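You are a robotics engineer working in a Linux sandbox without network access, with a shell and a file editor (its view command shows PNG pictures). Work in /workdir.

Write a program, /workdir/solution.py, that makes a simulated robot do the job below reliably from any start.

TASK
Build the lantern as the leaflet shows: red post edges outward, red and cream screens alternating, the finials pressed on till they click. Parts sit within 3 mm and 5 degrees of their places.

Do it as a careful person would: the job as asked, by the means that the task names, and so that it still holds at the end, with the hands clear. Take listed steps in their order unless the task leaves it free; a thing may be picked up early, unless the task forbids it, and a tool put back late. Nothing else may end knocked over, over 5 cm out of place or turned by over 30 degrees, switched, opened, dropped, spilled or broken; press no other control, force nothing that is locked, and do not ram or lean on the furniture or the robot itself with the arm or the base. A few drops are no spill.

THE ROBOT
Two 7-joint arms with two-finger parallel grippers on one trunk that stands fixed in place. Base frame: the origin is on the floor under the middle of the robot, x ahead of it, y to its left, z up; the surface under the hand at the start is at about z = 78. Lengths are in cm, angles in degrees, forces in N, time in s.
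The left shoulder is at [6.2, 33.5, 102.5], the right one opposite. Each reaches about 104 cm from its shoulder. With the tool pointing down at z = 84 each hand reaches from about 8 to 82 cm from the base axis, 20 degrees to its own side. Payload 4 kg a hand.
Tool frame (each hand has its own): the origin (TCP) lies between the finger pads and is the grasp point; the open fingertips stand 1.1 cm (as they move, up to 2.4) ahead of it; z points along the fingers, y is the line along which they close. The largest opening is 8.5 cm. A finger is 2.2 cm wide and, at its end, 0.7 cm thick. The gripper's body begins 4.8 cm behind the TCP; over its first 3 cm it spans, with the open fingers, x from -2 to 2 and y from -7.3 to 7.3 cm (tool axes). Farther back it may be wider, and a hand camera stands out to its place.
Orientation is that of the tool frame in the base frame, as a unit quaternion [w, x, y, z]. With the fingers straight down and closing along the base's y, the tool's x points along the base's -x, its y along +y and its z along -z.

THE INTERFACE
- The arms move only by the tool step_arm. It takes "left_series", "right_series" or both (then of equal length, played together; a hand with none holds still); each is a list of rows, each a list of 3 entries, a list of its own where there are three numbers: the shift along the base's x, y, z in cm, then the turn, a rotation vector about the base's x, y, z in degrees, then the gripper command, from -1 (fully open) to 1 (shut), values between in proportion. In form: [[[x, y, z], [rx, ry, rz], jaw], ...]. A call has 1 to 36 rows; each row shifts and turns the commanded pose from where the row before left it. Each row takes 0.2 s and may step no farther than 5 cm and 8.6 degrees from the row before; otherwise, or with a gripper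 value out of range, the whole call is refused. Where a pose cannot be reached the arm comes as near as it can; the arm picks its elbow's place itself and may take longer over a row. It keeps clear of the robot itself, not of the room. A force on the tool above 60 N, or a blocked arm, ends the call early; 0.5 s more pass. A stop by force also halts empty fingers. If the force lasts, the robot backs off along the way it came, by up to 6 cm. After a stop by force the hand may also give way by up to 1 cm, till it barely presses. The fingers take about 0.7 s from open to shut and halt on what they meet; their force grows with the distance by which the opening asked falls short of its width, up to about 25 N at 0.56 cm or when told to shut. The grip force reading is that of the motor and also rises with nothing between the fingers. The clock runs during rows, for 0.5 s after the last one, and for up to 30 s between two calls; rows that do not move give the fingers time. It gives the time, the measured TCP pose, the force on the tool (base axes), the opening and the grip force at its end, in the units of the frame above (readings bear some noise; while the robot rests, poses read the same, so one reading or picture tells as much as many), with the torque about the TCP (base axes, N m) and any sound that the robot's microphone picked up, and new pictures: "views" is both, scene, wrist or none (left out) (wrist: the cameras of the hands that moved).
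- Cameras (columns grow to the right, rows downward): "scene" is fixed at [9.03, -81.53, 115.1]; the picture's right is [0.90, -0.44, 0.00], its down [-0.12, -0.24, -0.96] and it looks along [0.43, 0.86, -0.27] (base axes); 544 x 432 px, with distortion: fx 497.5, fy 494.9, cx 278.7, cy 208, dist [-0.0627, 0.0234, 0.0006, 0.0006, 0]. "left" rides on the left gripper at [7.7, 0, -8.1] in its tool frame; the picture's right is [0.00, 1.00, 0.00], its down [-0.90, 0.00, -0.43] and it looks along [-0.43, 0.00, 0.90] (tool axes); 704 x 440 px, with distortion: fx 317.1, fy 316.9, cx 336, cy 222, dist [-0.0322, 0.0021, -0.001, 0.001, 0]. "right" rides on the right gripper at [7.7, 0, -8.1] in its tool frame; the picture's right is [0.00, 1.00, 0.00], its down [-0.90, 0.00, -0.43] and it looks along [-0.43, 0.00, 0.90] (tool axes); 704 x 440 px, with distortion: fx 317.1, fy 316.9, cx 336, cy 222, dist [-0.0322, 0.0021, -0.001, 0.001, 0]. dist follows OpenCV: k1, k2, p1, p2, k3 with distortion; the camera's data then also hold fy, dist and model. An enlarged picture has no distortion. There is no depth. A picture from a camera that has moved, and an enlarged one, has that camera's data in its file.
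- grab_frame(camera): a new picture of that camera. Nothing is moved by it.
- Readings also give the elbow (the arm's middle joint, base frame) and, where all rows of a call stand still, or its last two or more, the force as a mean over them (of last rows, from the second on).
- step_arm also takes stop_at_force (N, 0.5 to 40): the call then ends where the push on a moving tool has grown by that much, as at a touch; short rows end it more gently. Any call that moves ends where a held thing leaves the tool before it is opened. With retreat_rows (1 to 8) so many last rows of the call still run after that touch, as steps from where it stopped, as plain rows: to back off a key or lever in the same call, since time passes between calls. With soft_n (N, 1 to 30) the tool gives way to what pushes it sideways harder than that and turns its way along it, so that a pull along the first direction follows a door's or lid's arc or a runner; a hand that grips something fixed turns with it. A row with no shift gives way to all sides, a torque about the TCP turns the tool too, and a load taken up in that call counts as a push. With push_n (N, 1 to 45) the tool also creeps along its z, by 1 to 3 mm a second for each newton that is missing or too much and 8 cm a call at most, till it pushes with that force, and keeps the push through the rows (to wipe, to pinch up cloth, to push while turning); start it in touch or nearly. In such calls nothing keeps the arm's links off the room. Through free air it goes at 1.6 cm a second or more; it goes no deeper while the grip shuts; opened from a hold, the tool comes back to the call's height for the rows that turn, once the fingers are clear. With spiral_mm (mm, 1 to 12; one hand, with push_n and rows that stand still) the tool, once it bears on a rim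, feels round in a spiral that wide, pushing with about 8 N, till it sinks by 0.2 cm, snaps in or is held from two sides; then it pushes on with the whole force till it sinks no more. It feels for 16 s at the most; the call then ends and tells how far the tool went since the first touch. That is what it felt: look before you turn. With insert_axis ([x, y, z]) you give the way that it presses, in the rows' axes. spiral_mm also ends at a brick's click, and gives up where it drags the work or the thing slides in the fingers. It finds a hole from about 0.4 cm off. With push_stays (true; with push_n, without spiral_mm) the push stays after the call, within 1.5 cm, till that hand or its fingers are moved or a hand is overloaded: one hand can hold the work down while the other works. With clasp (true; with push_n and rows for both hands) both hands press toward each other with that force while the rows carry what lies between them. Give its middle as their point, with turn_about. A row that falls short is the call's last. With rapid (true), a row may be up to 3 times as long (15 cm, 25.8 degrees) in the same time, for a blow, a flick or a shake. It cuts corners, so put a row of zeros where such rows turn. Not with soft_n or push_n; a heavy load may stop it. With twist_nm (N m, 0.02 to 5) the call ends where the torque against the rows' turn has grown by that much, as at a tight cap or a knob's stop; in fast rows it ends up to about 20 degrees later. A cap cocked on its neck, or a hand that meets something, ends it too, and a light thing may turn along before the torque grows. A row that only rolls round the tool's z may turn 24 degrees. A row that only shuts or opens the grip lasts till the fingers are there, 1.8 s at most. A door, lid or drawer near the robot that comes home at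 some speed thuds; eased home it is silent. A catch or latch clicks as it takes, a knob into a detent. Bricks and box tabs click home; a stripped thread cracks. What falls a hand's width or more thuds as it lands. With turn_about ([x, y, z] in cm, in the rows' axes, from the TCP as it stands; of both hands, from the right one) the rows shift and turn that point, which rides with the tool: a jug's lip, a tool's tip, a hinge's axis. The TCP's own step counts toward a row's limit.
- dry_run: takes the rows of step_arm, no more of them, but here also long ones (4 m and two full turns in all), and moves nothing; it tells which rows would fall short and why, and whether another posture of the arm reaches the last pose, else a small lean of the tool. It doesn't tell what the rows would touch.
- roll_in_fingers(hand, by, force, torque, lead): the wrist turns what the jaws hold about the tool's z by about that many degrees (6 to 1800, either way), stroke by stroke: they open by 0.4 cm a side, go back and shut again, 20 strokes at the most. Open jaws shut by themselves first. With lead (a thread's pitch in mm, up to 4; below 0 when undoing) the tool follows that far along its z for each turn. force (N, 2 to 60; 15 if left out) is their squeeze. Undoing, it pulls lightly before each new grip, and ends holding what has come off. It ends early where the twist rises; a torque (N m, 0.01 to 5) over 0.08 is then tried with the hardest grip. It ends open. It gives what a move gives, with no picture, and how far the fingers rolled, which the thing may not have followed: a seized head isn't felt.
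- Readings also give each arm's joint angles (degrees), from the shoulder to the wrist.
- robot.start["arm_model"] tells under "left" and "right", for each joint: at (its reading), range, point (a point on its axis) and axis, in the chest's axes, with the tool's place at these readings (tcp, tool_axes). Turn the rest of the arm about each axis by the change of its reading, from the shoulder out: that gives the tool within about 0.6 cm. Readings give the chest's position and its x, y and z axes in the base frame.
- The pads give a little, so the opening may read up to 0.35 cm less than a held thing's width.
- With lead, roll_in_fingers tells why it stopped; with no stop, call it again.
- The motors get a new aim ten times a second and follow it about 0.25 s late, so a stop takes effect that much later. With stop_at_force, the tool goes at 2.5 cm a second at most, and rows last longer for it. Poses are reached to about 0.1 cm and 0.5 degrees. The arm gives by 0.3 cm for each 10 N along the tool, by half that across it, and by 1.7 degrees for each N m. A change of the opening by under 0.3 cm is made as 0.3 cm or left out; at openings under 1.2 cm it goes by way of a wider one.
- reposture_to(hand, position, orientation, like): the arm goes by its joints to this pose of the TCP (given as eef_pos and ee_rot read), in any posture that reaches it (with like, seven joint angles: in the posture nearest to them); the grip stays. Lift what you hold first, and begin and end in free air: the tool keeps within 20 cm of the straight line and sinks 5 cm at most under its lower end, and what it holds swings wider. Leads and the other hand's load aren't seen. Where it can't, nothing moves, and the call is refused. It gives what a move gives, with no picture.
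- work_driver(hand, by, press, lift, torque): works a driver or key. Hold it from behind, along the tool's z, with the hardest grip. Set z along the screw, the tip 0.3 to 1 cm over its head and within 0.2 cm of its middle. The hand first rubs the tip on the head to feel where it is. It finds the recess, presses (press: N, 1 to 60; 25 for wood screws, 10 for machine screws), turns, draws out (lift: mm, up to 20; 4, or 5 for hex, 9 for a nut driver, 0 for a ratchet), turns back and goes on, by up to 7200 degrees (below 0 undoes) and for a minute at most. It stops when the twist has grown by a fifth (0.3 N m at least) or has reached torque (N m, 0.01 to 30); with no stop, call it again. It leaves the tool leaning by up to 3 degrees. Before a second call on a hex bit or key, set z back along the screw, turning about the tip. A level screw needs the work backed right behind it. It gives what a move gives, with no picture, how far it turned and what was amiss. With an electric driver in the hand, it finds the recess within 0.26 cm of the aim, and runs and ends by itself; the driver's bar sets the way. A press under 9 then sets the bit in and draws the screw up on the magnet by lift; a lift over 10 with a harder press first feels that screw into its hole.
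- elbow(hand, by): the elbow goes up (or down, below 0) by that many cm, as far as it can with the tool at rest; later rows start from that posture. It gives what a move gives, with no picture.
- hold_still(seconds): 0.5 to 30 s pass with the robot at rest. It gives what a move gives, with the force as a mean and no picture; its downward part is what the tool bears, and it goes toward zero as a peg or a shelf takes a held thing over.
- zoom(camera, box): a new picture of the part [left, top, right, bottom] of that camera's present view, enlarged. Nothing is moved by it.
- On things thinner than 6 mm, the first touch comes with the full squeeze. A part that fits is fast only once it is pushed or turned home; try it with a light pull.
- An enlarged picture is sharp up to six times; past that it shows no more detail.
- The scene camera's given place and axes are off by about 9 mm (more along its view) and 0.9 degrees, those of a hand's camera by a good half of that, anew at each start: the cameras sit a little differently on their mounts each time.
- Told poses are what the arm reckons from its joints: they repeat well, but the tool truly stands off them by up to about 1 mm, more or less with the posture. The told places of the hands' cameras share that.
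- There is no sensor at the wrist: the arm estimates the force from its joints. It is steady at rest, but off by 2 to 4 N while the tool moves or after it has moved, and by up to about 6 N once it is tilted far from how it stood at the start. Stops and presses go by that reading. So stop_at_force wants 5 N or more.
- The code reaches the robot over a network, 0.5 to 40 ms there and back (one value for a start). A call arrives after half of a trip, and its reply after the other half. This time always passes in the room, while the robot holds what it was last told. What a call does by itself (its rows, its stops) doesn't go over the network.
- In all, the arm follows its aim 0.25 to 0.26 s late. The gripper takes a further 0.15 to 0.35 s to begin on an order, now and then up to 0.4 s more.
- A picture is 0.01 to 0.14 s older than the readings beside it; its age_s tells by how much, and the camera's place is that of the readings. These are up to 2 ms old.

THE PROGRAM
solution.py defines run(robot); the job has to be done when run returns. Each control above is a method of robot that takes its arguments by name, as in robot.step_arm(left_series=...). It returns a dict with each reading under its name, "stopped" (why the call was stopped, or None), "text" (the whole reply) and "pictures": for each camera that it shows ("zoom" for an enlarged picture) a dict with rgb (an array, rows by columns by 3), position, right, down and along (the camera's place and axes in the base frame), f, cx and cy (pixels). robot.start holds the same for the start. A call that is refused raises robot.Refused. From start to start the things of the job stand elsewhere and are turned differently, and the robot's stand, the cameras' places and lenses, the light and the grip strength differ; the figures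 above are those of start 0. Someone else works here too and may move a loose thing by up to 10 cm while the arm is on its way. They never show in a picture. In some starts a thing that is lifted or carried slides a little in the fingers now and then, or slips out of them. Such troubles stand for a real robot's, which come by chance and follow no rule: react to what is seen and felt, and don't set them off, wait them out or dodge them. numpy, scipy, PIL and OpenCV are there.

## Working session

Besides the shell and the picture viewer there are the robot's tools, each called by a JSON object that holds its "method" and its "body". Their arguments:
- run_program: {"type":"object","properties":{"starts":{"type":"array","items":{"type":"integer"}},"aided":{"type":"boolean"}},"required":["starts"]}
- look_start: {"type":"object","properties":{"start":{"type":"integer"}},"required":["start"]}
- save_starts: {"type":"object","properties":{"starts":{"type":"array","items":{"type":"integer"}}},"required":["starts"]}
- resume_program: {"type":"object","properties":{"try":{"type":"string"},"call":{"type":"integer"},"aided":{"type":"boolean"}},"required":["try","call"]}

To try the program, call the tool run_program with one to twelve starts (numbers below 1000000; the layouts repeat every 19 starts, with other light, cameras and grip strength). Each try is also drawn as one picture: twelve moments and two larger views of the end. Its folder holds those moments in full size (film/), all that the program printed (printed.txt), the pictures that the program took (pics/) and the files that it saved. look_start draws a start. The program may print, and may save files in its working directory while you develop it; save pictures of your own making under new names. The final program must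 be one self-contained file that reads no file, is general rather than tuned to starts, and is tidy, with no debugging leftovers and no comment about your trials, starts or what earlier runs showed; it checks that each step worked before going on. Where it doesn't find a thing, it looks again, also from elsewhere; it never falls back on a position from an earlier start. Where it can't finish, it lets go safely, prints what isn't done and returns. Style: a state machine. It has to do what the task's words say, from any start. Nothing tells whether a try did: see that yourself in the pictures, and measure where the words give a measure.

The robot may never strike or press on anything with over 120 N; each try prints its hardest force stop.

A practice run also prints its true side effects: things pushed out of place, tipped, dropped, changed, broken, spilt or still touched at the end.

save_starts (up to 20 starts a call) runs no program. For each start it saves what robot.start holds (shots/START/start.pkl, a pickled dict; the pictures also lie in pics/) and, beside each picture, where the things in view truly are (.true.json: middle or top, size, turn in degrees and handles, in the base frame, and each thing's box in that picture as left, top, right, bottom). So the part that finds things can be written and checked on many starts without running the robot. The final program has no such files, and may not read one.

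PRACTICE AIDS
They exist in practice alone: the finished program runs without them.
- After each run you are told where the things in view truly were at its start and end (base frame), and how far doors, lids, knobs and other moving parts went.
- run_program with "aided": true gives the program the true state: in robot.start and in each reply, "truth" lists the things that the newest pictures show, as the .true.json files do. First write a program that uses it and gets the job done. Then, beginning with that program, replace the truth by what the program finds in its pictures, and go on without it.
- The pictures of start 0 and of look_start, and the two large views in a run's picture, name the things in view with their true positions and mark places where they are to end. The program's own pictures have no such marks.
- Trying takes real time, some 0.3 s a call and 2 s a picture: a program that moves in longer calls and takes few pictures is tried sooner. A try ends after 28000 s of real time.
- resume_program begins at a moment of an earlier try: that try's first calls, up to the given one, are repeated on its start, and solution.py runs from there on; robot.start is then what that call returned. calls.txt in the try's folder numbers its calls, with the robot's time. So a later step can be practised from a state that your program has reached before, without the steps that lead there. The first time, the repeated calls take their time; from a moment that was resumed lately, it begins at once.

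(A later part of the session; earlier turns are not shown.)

View /tmp/a.png

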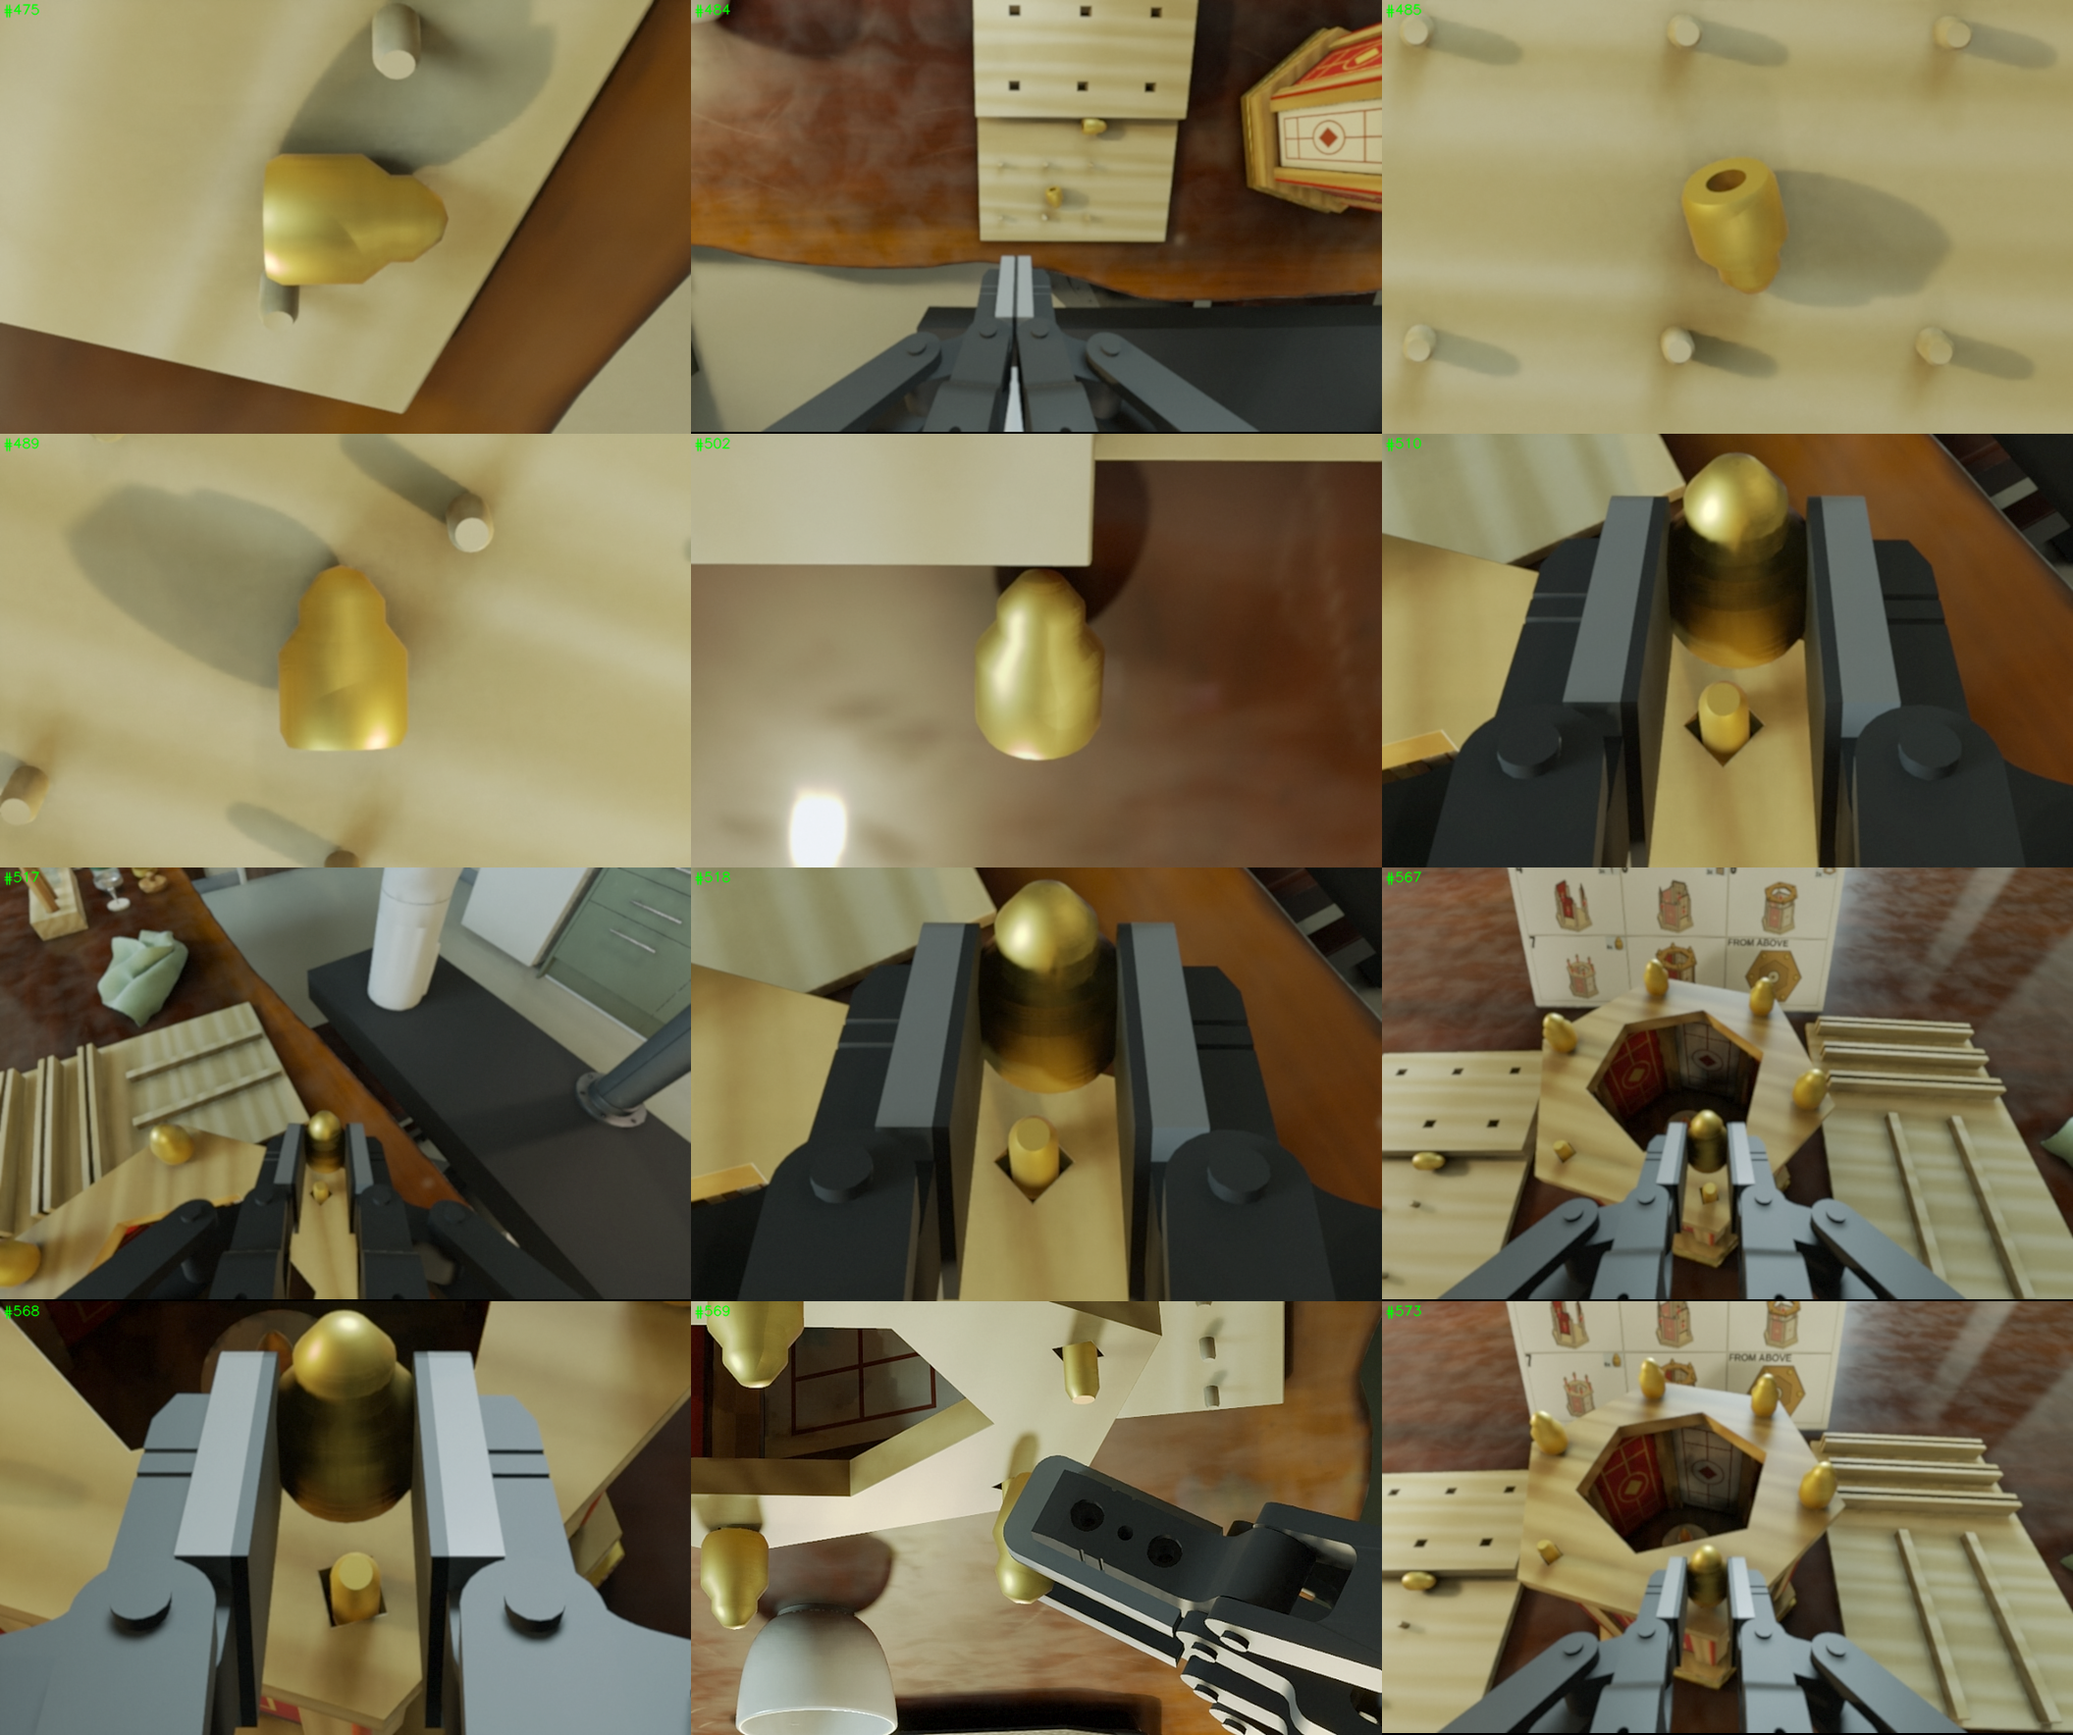

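```bash
cd /workdir && wc -l src/*.py && cat src/a_geometry.py src/b_shapes.py
```

```text
   313 src/a_geometry.py
   190 src/b_shapes.py
   399 src/c_vision.py
   399 src/d_arm.py
   263 src/e_parts.py
   298 src/f_bench.py
   111 src/g_plan.py
   493 src/h_job.py
   138 src/z_debug.py
  2604 total
"""Builds the six-sided lantern in the leaflet's order.

Candle, posts, red screens, cream screens, top ring, finials.  Things are found by fitting
their outlines to the pictures of the hand cameras, whose mounts are measured first.  Every
part is looked at before it is taken, in the fingers before it is set in, and again after.
Lengths are in cm, angles in degrees, forces in N.
"""
import contextlib
import copy
import enum
import functools
import itertools
import math

import cv2
import numpy as np
from scipy import ndimage
from scipy.spatial.transform import Rotation

# ------------------------------------------------------------------------------ geometry

UP = np.array([0.0, 0.0, 1.0])
TOOL_DOWN = np.diag([-1.0, 1.0, -1.0])


def vec(*values):
    return np.array(values, float)


def norm(v):
    return np.linalg.norm(v, axis=-1)


def unit(v):
    return v / np.maximum(norm(v), 1e-12)[..., None]


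def wrap(angle, period=360.0):
    return (angle + period / 2) % period - period / 2


def heading(angle):
    return vec(math.cos(math.radians(angle)), math.sin(math.radians(angle)), 0)


def azimuth(v):
    return math.degrees(math.atan2(v[1], v[0]))


def angle_between(a, b):
    return math.degrees(math.acos(np.clip(unit(a) @ unit(b), -1, 1)))


def turn(rotvec):
    """The matrix of a rotation vector."""
    return cv2.Rodrigues(np.radians(np.asarray(rotvec, float)))[0]


def rotvec_of(matrix):
    return np.degrees(Rotation.from_matrix(matrix).as_rotvec())


def swing(a, b):
    """The shortest rotation that takes direction a to direction b."""
    return turn(unit(np.cross(a, b)) * angle_between(a, b))


def tool_axes(yaw, tilt=0.0):
    """Fingers down, closing across the heading yaw, then tipped toward that heading."""
    return turn([0, 0, yaw]) @ turn([0, -tilt, 0]) @ TOOL_DOWN


class Pose:
    """A frame: its origin p and its axes, the columns of R."""

    def __init__(self, p=(0, 0, 0), R=None):
        self.p = np.array(p, float)
        self.R = np.eye(3) if R is None else R

    @staticmethod
    def flat(p, yaw=0.0):
        return Pose(p, turn([0, 0, yaw]))

    @staticmethod
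    def lying(p, direction):
        """A frame whose z lies level along the heading and whose x points up."""
        z = heading(direction)
        return Pose(p, np.column_stack([UP, np.cross(z, UP), z]))

    def __matmul__(self, other):
        if isinstance(other, Pose):
            return Pose(self.p + self.R @ other.p, self.R @ other.R)
        return np.asarray(other, float) @ self.R.T + self.p

    def inv(self):
        return Pose(-self.p @ self.R, self.R.T)

    def shifted(self, shift):
        return Pose(self.p + shift, self.R)

    def raised(self, height):
        return self.shifted(height * UP)

    def backed(self, distance):
        return self.shifted(-distance * self.axis)

    def spun(self, yaw):
        """Turned about its own z."""
        return Pose(self.p, self.R @ turn([0, 0, yaw]))

    def turned(self, rotation, about):
        return Pose(about + rotation @ (self.p - about), rotation @ self.R)

    def nudged(self, step, frame):
        """Moved by three shifts and three turns in the given frame."""
        return frame @ Pose(step[:3], turn(step[3:])) @ frame.inv() @ self

    def angle_to(self, other):
        return float(norm(rotvec_of(self.R.T @ other.R)))

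    @property
    def yaw(self):
        return azimuth(self.R[:, 0])

    @property
    def axis(self):
        return self.R[:, 2]

    @property
    def lean(self):
        return angle_between(self.axis, UP)


def polygon(radius, sides=6, phase=0.0):
    return np.array([radius * heading(phase + 360 * k / sides)[:2] for k in range(sides)])


CIRCLE = polygon(1.0, 48)


def rectangle(x0, x1, y0, y1):
    return np.array([[x0, y0], [x1, y0], [x1, y1], [x0, y1]], float)


def placed(corners, yaw, shift=(0, 0)):
    """A flat outline, shifted and then turned about the origin."""
    return (corners + shift) @ turn([0, 0, yaw])[:2, :2].T


class Prism:
    """A convex outline (anticlockwise) between two heights, kept as its bounding planes."""

    def __init__(self, corners, low, high):
        along = unit(np.roll(corners, -1, 0) - corners)
        sides = np.column_stack([along[:, 1], -along[:, 0], 0 * along[:, 0]])
        self.normals = np.vstack([sides, UP, -UP])
        self.offsets = np.r_[(sides[:, :2] * corners).sum(1), high, -low]
        self.plan, self.low, self.high = corners, low, high
        self.corners = np.array([[x, y, z] for z in (low, high) for x, y in corners])

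    def distance(self, points):
        """Never more than the true distance; below zero inside."""
        beyond = points @ self.normals.T - self.offsets
        side, level = beyond[..., :-2].max(-1), beyond[..., -2:].max(-1)
        return np.where((side > 0) & (level > 0), np.hypot(side, level), np.maximum(side, level))

    def hides(self, points, eye, grow):
        """Which sight lines from the points to the eye pass through it."""
        start = points @ self.normals.T - self.offsets - grow
        rate = (self.normals @ eye - self.offsets - grow) - start
        crossing = -start / np.where(np.abs(rate) < 1e-9, 1e-9, rate)
        enter = np.where(rate < 0, crossing, 0).max(1)
        leave = np.where(rate >= 0, crossing, 1).min(1)
        return np.maximum(enter, 0) < np.minimum(leave, 1)


class Shape:
    """What a thing shows (edges and turned surfaces about z) and what it fills (prisms)."""

    def __init__(self):
        self.edges, self.profiles, self.prisms = [], [], []

    def loop(self, corners, z):
        points = np.column_stack([corners, np.full(len(corners), float(z))])
        self.edges += list(zip(points, np.roll(points, -1, 0)))
        return self

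    def uprights(self, corners, low, high):
        self.edges += [(vec(x, y, low), vec(x, y, high)) for x, y in corners]
        return self

    def solid(self, corners, low, high):
        self.prisms.append(Prism(corners, low, high))
        return self

    def block(self, corners, low, high):
        self.loop(corners, low).loop(corners, high).uprights(corners, low, high)
        return self.solid(corners, low, high)

    def turned(self, profile, centre=(0, 0)):
        """An upright round surface, given as (height, radius) pairs from below."""
        self.profiles.append((np.array(profile, float), vec(*centre, 0)))
        return self

    def add(self, other, pose, shown=True):
        """Joins an upright shape to it, or only what that fills."""
        if shown:
            self.edges += [(pose @ a, pose @ b) for a, b in other.edges]
            self.profiles += [(profile, pose @ centre) for profile, centre in other.profiles]
        for prism in other.prisms:
            self.solid(placed(prism.plan, pose.yaw) + pose.p[:2], prism.low + pose.p[2], prism.high + pose.p[2])
        return self

    def corners(self):
        return np.vstack([prism.corners for prism in self.prisms])

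    def balls(self):
        """Points along the edges of its prisms, as balls without a radius."""
        points = []
        for prism in self.prisms:
            low, high = np.split(prism.corners, 2)
            for a, b in zip([*low, *high, *low], [*np.roll(low, 1, 0), *np.roll(high, 1, 0), *high]):
                points.append(np.linspace(a, b, 2 + int(norm(b - a) / 1.5)))
        points = np.unique(np.vstack(points).round(2), axis=0)
        return np.column_stack([points, np.zeros(len(points))])

    def outline(self, eye, step):
        """Points on its edges and contours as seen from the eye, with their directions."""
        points, tangents = [], []
        if self.edges:
            starts, ends = np.swapaxes(self.edges, 0, 1)
            counts = np.clip(np.rint(norm(ends - starts) / step), 1, 24).astype(int)
            owner = np.repeat(np.arange(len(counts)), counts)
            shares = (np.arange(len(owner)) - (np.cumsum(counts) - counts)[owner] + 0.5) / counts[owner]
            points.append(starts[owner] + shares[:, None] * (ends - starts)[owner])
            tangents.append(unit(ends - starts)[owner])
        for profile, centre in self.profiles:
            contour = turned_contour(profile, eye - centre, step)
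            points.append(contour[0] + centre)
            tangents.append(contour[1])
        return np.vstack(points), np.vstack(tangents)


def cones(profile):
    """For each stretch of a surface about z, the points of the two circles that bound it."""
    rings = [np.column_stack([radius * CIRCLE, np.full(len(CIRCLE), z)]) for z, radius in profile]
    return [np.vstack(pair) for pair in zip(rings, rings[1:])]


def turned_contour(profile, eye, step):
    """The silhouette of a surface about z: the rim of the union of its cones, as seen."""
    forward = unit(vec(0, 0, profile[:, 0].mean()) - eye)
    right = unit(np.cross(forward, vec(0.31, 0.53, 0.79)))
    screen = np.column_stack([right, np.cross(forward, right)])
    points, tangents, outside, hulls = [], [], [], []

    def flatten(world):
        return (world - eye) @ screen / ((world - eye) @ forward)[:, None] * norm(eye)

    for cone in cones(profile):
        rim = cone[cv2.convexHull(np.float32(100 * flatten(cone)), returnPoints=False)[:, 0]]
        sides, hull = np.roll(rim, -1, 0) - rim, flatten(rim)
        outward = unit(np.roll(hull, -1, 0) - hull)[:, ::-1] * [1, -1]
        ends = np.cumsum(norm(sides))
        marks = np.arange(step / 2, ends[-1], step)
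        index = np.searchsorted(ends, marks)
        tangents.append(unit(sides)[index])
        points.append((rim + sides)[index] - tangents[-1] * (ends[index] - marks)[:, None])
        outside.append(flatten(points[-1]) + 0.02 * outward[index])
        hulls.append((outward, (outward * hull).sum(1)))
    outside = np.vstack(outside)
    seen = np.all([(outside @ outward.T - offsets).max(1) > 0 for outward, offsets in hulls], axis=0)
    return np.vstack(points)[seen], np.vstack(tangents)[seen]


class Thing:
    """A shape at a pose."""

    def __init__(self, shape, pose, colour=None):
        self.shape, self.pose, self.colour = shape, pose, colour

    def at(self, pose):
        return Thing(self.shape, pose, self.colour)

    def distance(self, points):
        local = self.pose.inv() @ points
        return np.min([prism.distance(local) for prism in self.shape.prisms], axis=0)

    def hides(self, points, eye, grow):
        frame = self.pose.inv()
        local, eye = frame @ points, frame @ eye
        return np.any([prism.hides(local, eye, grow) for prism in self.shape.prisms], axis=0)

    @property
    def corners(self):
        return self.pose @ self.shape.corners

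    @property
    def middle(self):
        corners = self.shape.corners
        return self.pose @ ((corners.min(0) + corners.max(0)) / 2)

    @property
    def balls(self):
        return np.column_stack([self.pose @ self.shape.balls[:, :3], self.shape.balls[:, 3]])

    @property
    def lying(self):
        return self.pose.lean > 45


# --------------------------------------------------------------------- the kit and the hand

TABLE_Z = 78.0
BOARD = 0.8                 # thickness of the trays
RACK_TOP = 2.5              # the posts' block, over the table
BASE_HEIGHT = 2.7
WELL_DEPTH = 1.5
SOCKET_RADIUS = 8.0         # the circle of the posts
BAY_RADIUS = SOCKET_RADIUS * math.cos(math.radians(30))
POST_BODY, TENON, PIN = 12.0, 1.5, 2.0
SCREEN_WIDTH, SCREEN_THICK, SCREEN_HEIGHT = 7.0, 0.4, 11.8
RING_THICK, RING_REST = 1.0, 2.0
CANDLE_RADIUS, CANDLE_BODY, CANDLE_HEIGHT = 2.0, 5.7, 8.1
FINIAL_RADIUS, FINIAL_HEIGHT = 0.9, 2.47

RACK_PLACES = [(x, y) for x in (-3.5, 3.5) for y in (-7, 0, 7)]
PEG_PLACES = [(x, y) for x in (-17.5, -11.5) for y in (-1.5, 3.5, 8.5)]
SLOT_ROWS = (12.5, 17.0, 21.5)
SLOT_PLACES = [(x, y) for x in SLOT_ROWS for y in (-5.2, 5.2)]
POST_BOARD = rectangle(-20.5, 6.5, -11, 11)
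SCREEN_BOARD = rectangle(-9, 24, -11, 11)


def make_base():
    """Origin in the middle of its top, x toward a socket."""
    shape = Shape().loop(polygon(9.7), 0).solid(polygon(9.7), -BASE_HEIGHT, 0)
    shape.solid(polygon(10.2), -BASE_HEIGHT, -1.8).loop(polygon(2.12, 24), 0)
    for k in range(6):
        shape.loop(placed(rectangle(-0.55, 0.55, -0.45, 0.45), 60 * k, (SOCKET_RADIUS, 0)), 0)
    return shape


def make_ring():
    """Origin in the middle of its underside, x toward a hole."""
    outer, inner = polygon(9.8), polygon(5.73, 6, 30)
    shape = Shape().loop(outer, RING_THICK).loop(inner, RING_THICK)
    for k in range(6):
        shape.loop(placed(rectangle(-0.45, 0.45, -0.45, 0.45), 60 * k, (SOCKET_RADIUS, 0)), RING_THICK)
        piece = np.array([inner[5], 8.487 * heading(-30)[:2], outer[0], 8.487 * heading(30)[:2], inner[0]])
        shape.solid(placed(piece, 60 * k), 0, RING_THICK)
    return shape


def make_pin():
    """The brass pin on a post, in the post's frame."""
    top = POST_BODY + PIN
    shape = Shape().turned([(POST_BODY + 0.3, 0.345), (top - 0.25, 0.345), (top, 0.225)])
    return shape.loop(polygon(0.225, 12), top).solid(polygon(0.34, 8), POST_BODY, top - 0.2)


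def make_pin_in_hole():
    """What shows of a pin over the ring, and its hole there."""
    level = POST_BODY + RING_THICK
    shape = Shape().add(make_pin(), Pose()).loop(rectangle(-0.45, 0.45, -0.45, 0.45), level)
    return shape.solid(polygon(2), level - 0.5, level - 0.05)


def make_post():
    """Origin at its shoulder, x toward the red edge, z toward the pin."""
    half = np.array([[0.007, 1.188], [-0.283, 1.02], [0.007, 0.518],
                     [-0.452, 0.253], [-0.742, 0.755], [-0.98, 0.618]])
    section = np.vstack([[[0.693, 0]], half, [[-0.624, 0]], half[::-1] * [1, -1]])
    shape = Shape().loop(section, POST_BODY).loop(section, 0)
    shape.uprights(section[[1, 2, 5, 6, 8, 9, 12, 13]], 0, POST_BODY)
    shape.uprights([[0.79, 0], [0.575, 0.205], [0.575, -0.205]], 0.2, POST_BODY - 0.2)
    shape.solid(section[[0, 1, 6, 8, 13]], 0, POST_BODY)
    return shape.block(rectangle(-0.5, 0.5, -0.4, 0.4), -TENON, 0).add(make_pin(), Pose())


def make_screen():
    """Origin in the middle of its foot, x square to its faces."""
    plan = rectangle(-SCREEN_THICK / 2, SCREEN_THICK / 2, -SCREEN_WIDTH / 2, SCREEN_WIDTH / 2)
    shape = Shape().block(plan, 0, SCREEN_HEIGHT)
    panel = rectangle(-SCREEN_WIDTH / 2 + 0.6, SCREEN_WIDTH / 2 - 0.6, 0.6, SCREEN_HEIGHT - 0.6)
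    for x in (-SCREEN_THICK / 2, SCREEN_THICK / 2):
        corners = np.column_stack([np.full(4, x), panel])
        shape.edges += list(zip(corners, np.roll(corners, -1, 0)))
    return shape


def make_flame():
    shape = Shape().turned([(6.2, 0.45), (6.5, 0.5), (CANDLE_HEIGHT, 0.08)])
    return shape.solid(polygon(0.42), CANDLE_BODY, 6.8).solid(polygon(0.08), 6.8, CANDLE_HEIGHT)


def make_candle():
    shape = Shape().turned([(0, CANDLE_RADIUS), (CANDLE_BODY, CANDLE_RADIUS)])
    return shape.solid(polygon(CANDLE_RADIUS, 12), 0, CANDLE_BODY).add(make_flame(), Pose())


def make_finial():
    shape = Shape().turned([(0, 0.78), (0.2, FINIAL_RADIUS), (1.33, FINIAL_RADIUS), (1.72, 0.61),
                            (2.04, 0.6), (FINIAL_HEIGHT, 0.17)])
    return shape.solid(polygon(0.88, 12), 0.1, 1.4).solid(polygon(0.58, 8), 1.4, 2.3)


def make_post_tray():
    """Origin on the table amid the posts, x away from the finials' pegs."""
    shape = Shape().loop(POST_BOARD, BOARD).solid(POST_BOARD, 0, BOARD)
    block = rectangle(-6.5, 6.5, -11, 11)
    shape.loop(block, RACK_TOP).solid(block, 0, RACK_TOP)
    for place in PEG_PLACES:
        shape.solid(polygon(0.3) + place, 0, BOARD + 0.9)
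    return shape


def make_screen_tray():
    """Origin on the table under the ring's place, x toward the screens."""
    shape = Shape().loop(SCREEN_BOARD, BOARD).solid(SCREEN_BOARD, 0, BOARD)
    for y in (-4, 4):
        shape.solid(rectangle(-8, 8, y - 0.6, y + 0.6), 0, RING_REST)
    for x in SLOT_ROWS:
        shape.solid(rectangle(x - 0.8, x + 0.8, -10, 10), 0, 2.8)
    return shape


BASE, RING, POST, SCREEN = make_base(), make_ring(), make_post(), make_screen()
CANDLE, FLAME, FINIAL = make_candle(), make_flame(), make_finial()
POST_PIN, PIN_IN_HOLE = make_pin(), make_pin_in_hole()
POST_TRAY, SCREEN_TRAY = make_post_tray(), make_screen_tray()

HAND = Shape().solid(rectangle(-5, 10, -8, 8), -36, 3)
UNKNOWN = Shape().solid(rectangle(0, 120, -90, 90), 0, 24)      # what may stand on a table not yet seen
OPEN = 8.5


def fingertip(opening):
    """How far the fingertips stand ahead of the TCP."""
    return math.sqrt(5.715 ** 2 - (opening / 2 - 0.6) ** 2) - 3.295


@functools.lru_cache(maxsize=64)
def fingers_shape(opening):
    """The two fingers as they block the hand camera's view, in the tool frame."""
    shape, tip, inner = Shape(), fingertip(opening), opening / 2
    for sign in (1, -1):
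        for half, y0, y1, z0, z1 in ((1.1, inner, inner + 0.65, tip - 3.8, tip),
                                     (0.75, inner, inner + 1.25, tip - 4.2, tip - 0.65),
                                     (1.4, inner, inner + 2.6, tip - 8, tip - 3.6),
                                     (1.95, inner + 1.6, 7.3, -10, tip - 4.2)):
            shape.solid(rectangle(-half, half, *sorted((sign * y0, sign * y1))), z0, z1)
    return shape


def make_pads():
    """The edges of the fully open pads that the hand camera sees, in the tool frame."""
    shape, back = Shape(), -2.77
    for inner, joint, outer in np.outer((1, -1), (4.2, 4.35, 4.86)):
        shape.solid(rectangle(-1.1, 1.1, *sorted((inner, outer))), back, 0.65)
        shape.uprights([(1.1, inner), (1.1, joint), (1.1, outer)], back, 0.4).uprights([(-1.1, inner)], back + 1, 0)
        shape.edges += [(vec(1.1, joint, z), vec(1.1, outer, z)) for z in (back, 0.65)]
        shape.edges += [(vec(1.1, y, back), vec(-0.7, y, back)) for y in (inner, joint)]
        shape.edges += [(vec(0.6, inner, 0.93), vec(-0.6, inner, 0.93))]
    return shape


PADS = make_pads()


@functools.lru_cache(maxsize=64)
def hand_balls(opening):
    """The hand as balls (x, y, z, radius) in the tool frame; the pads' corners are sharp."""
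    tip, inner, balls = fingertip(opening), opening / 2, []
    knuckle = vec(6.0, -6.2 - 2.5 * opening / OPEN)
    for sign in (1, -1):
        balls += [(x, sign * (inner + y), tip - z, 0) for x in np.linspace(-1.1, 1.1, 7)
                  for y in (0, 0.33, 0.65) for z in (0, 0.6, 1.3, 2.4, 3.8) if z == 0 or y != 0.33]
        balls += [(x, sign * (inner + 1.25), tip - z, 0) for x in (-0.75, 0, 0.75) for z in (0.65, 1.5, 3)]
        balls += [(x, sign * y, z, 1.0) for x in (-0.9, 0.9)
                  for y, z in np.linspace(vec(inner + 1.4, tip - 4.8), knuckle, 5)]
        balls += [(0, sign * y, -6.9, 2.1) for y in (1, 3)] + [(5.2, sign * 2.6, -14.5, 2.8)]
    balls += [(0, 0, -z, 4.6) for z in (12.5, 16, 20, 24, 28, 32)]
    balls += [(x, 0, -9.8, 2.2) for x in (-3.2, 0, 3.2)] + [(7.8, 0, -9.4, 2.2), (6, 0, -11.5, 2)]
    return np.array(balls)


def clearance(balls, poses, obstacles, enough=4.0):
    """For each pose, the least gap between the balls and the obstacles or the table."""
    centres = np.array([pose @ balls[:, :3] for pose in poses])
    radii = np.broadcast_to(balls[:, 3], centres.shape[:2])
    gaps = np.minimum(centres[..., 2] - TABLE_Z - radii, enough)
    for obstacle in obstacles:
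        corners = obstacle.corners
        beyond = np.maximum(corners.min(0) - centres, centres - corners.max(0)).max(-1)
        near = beyond - radii < gaps
        if near.any():
            gaps[near] = np.minimum(gaps[near], obstacle.distance(centres[near]) - radii[near])
    return gaps.min(1)
```

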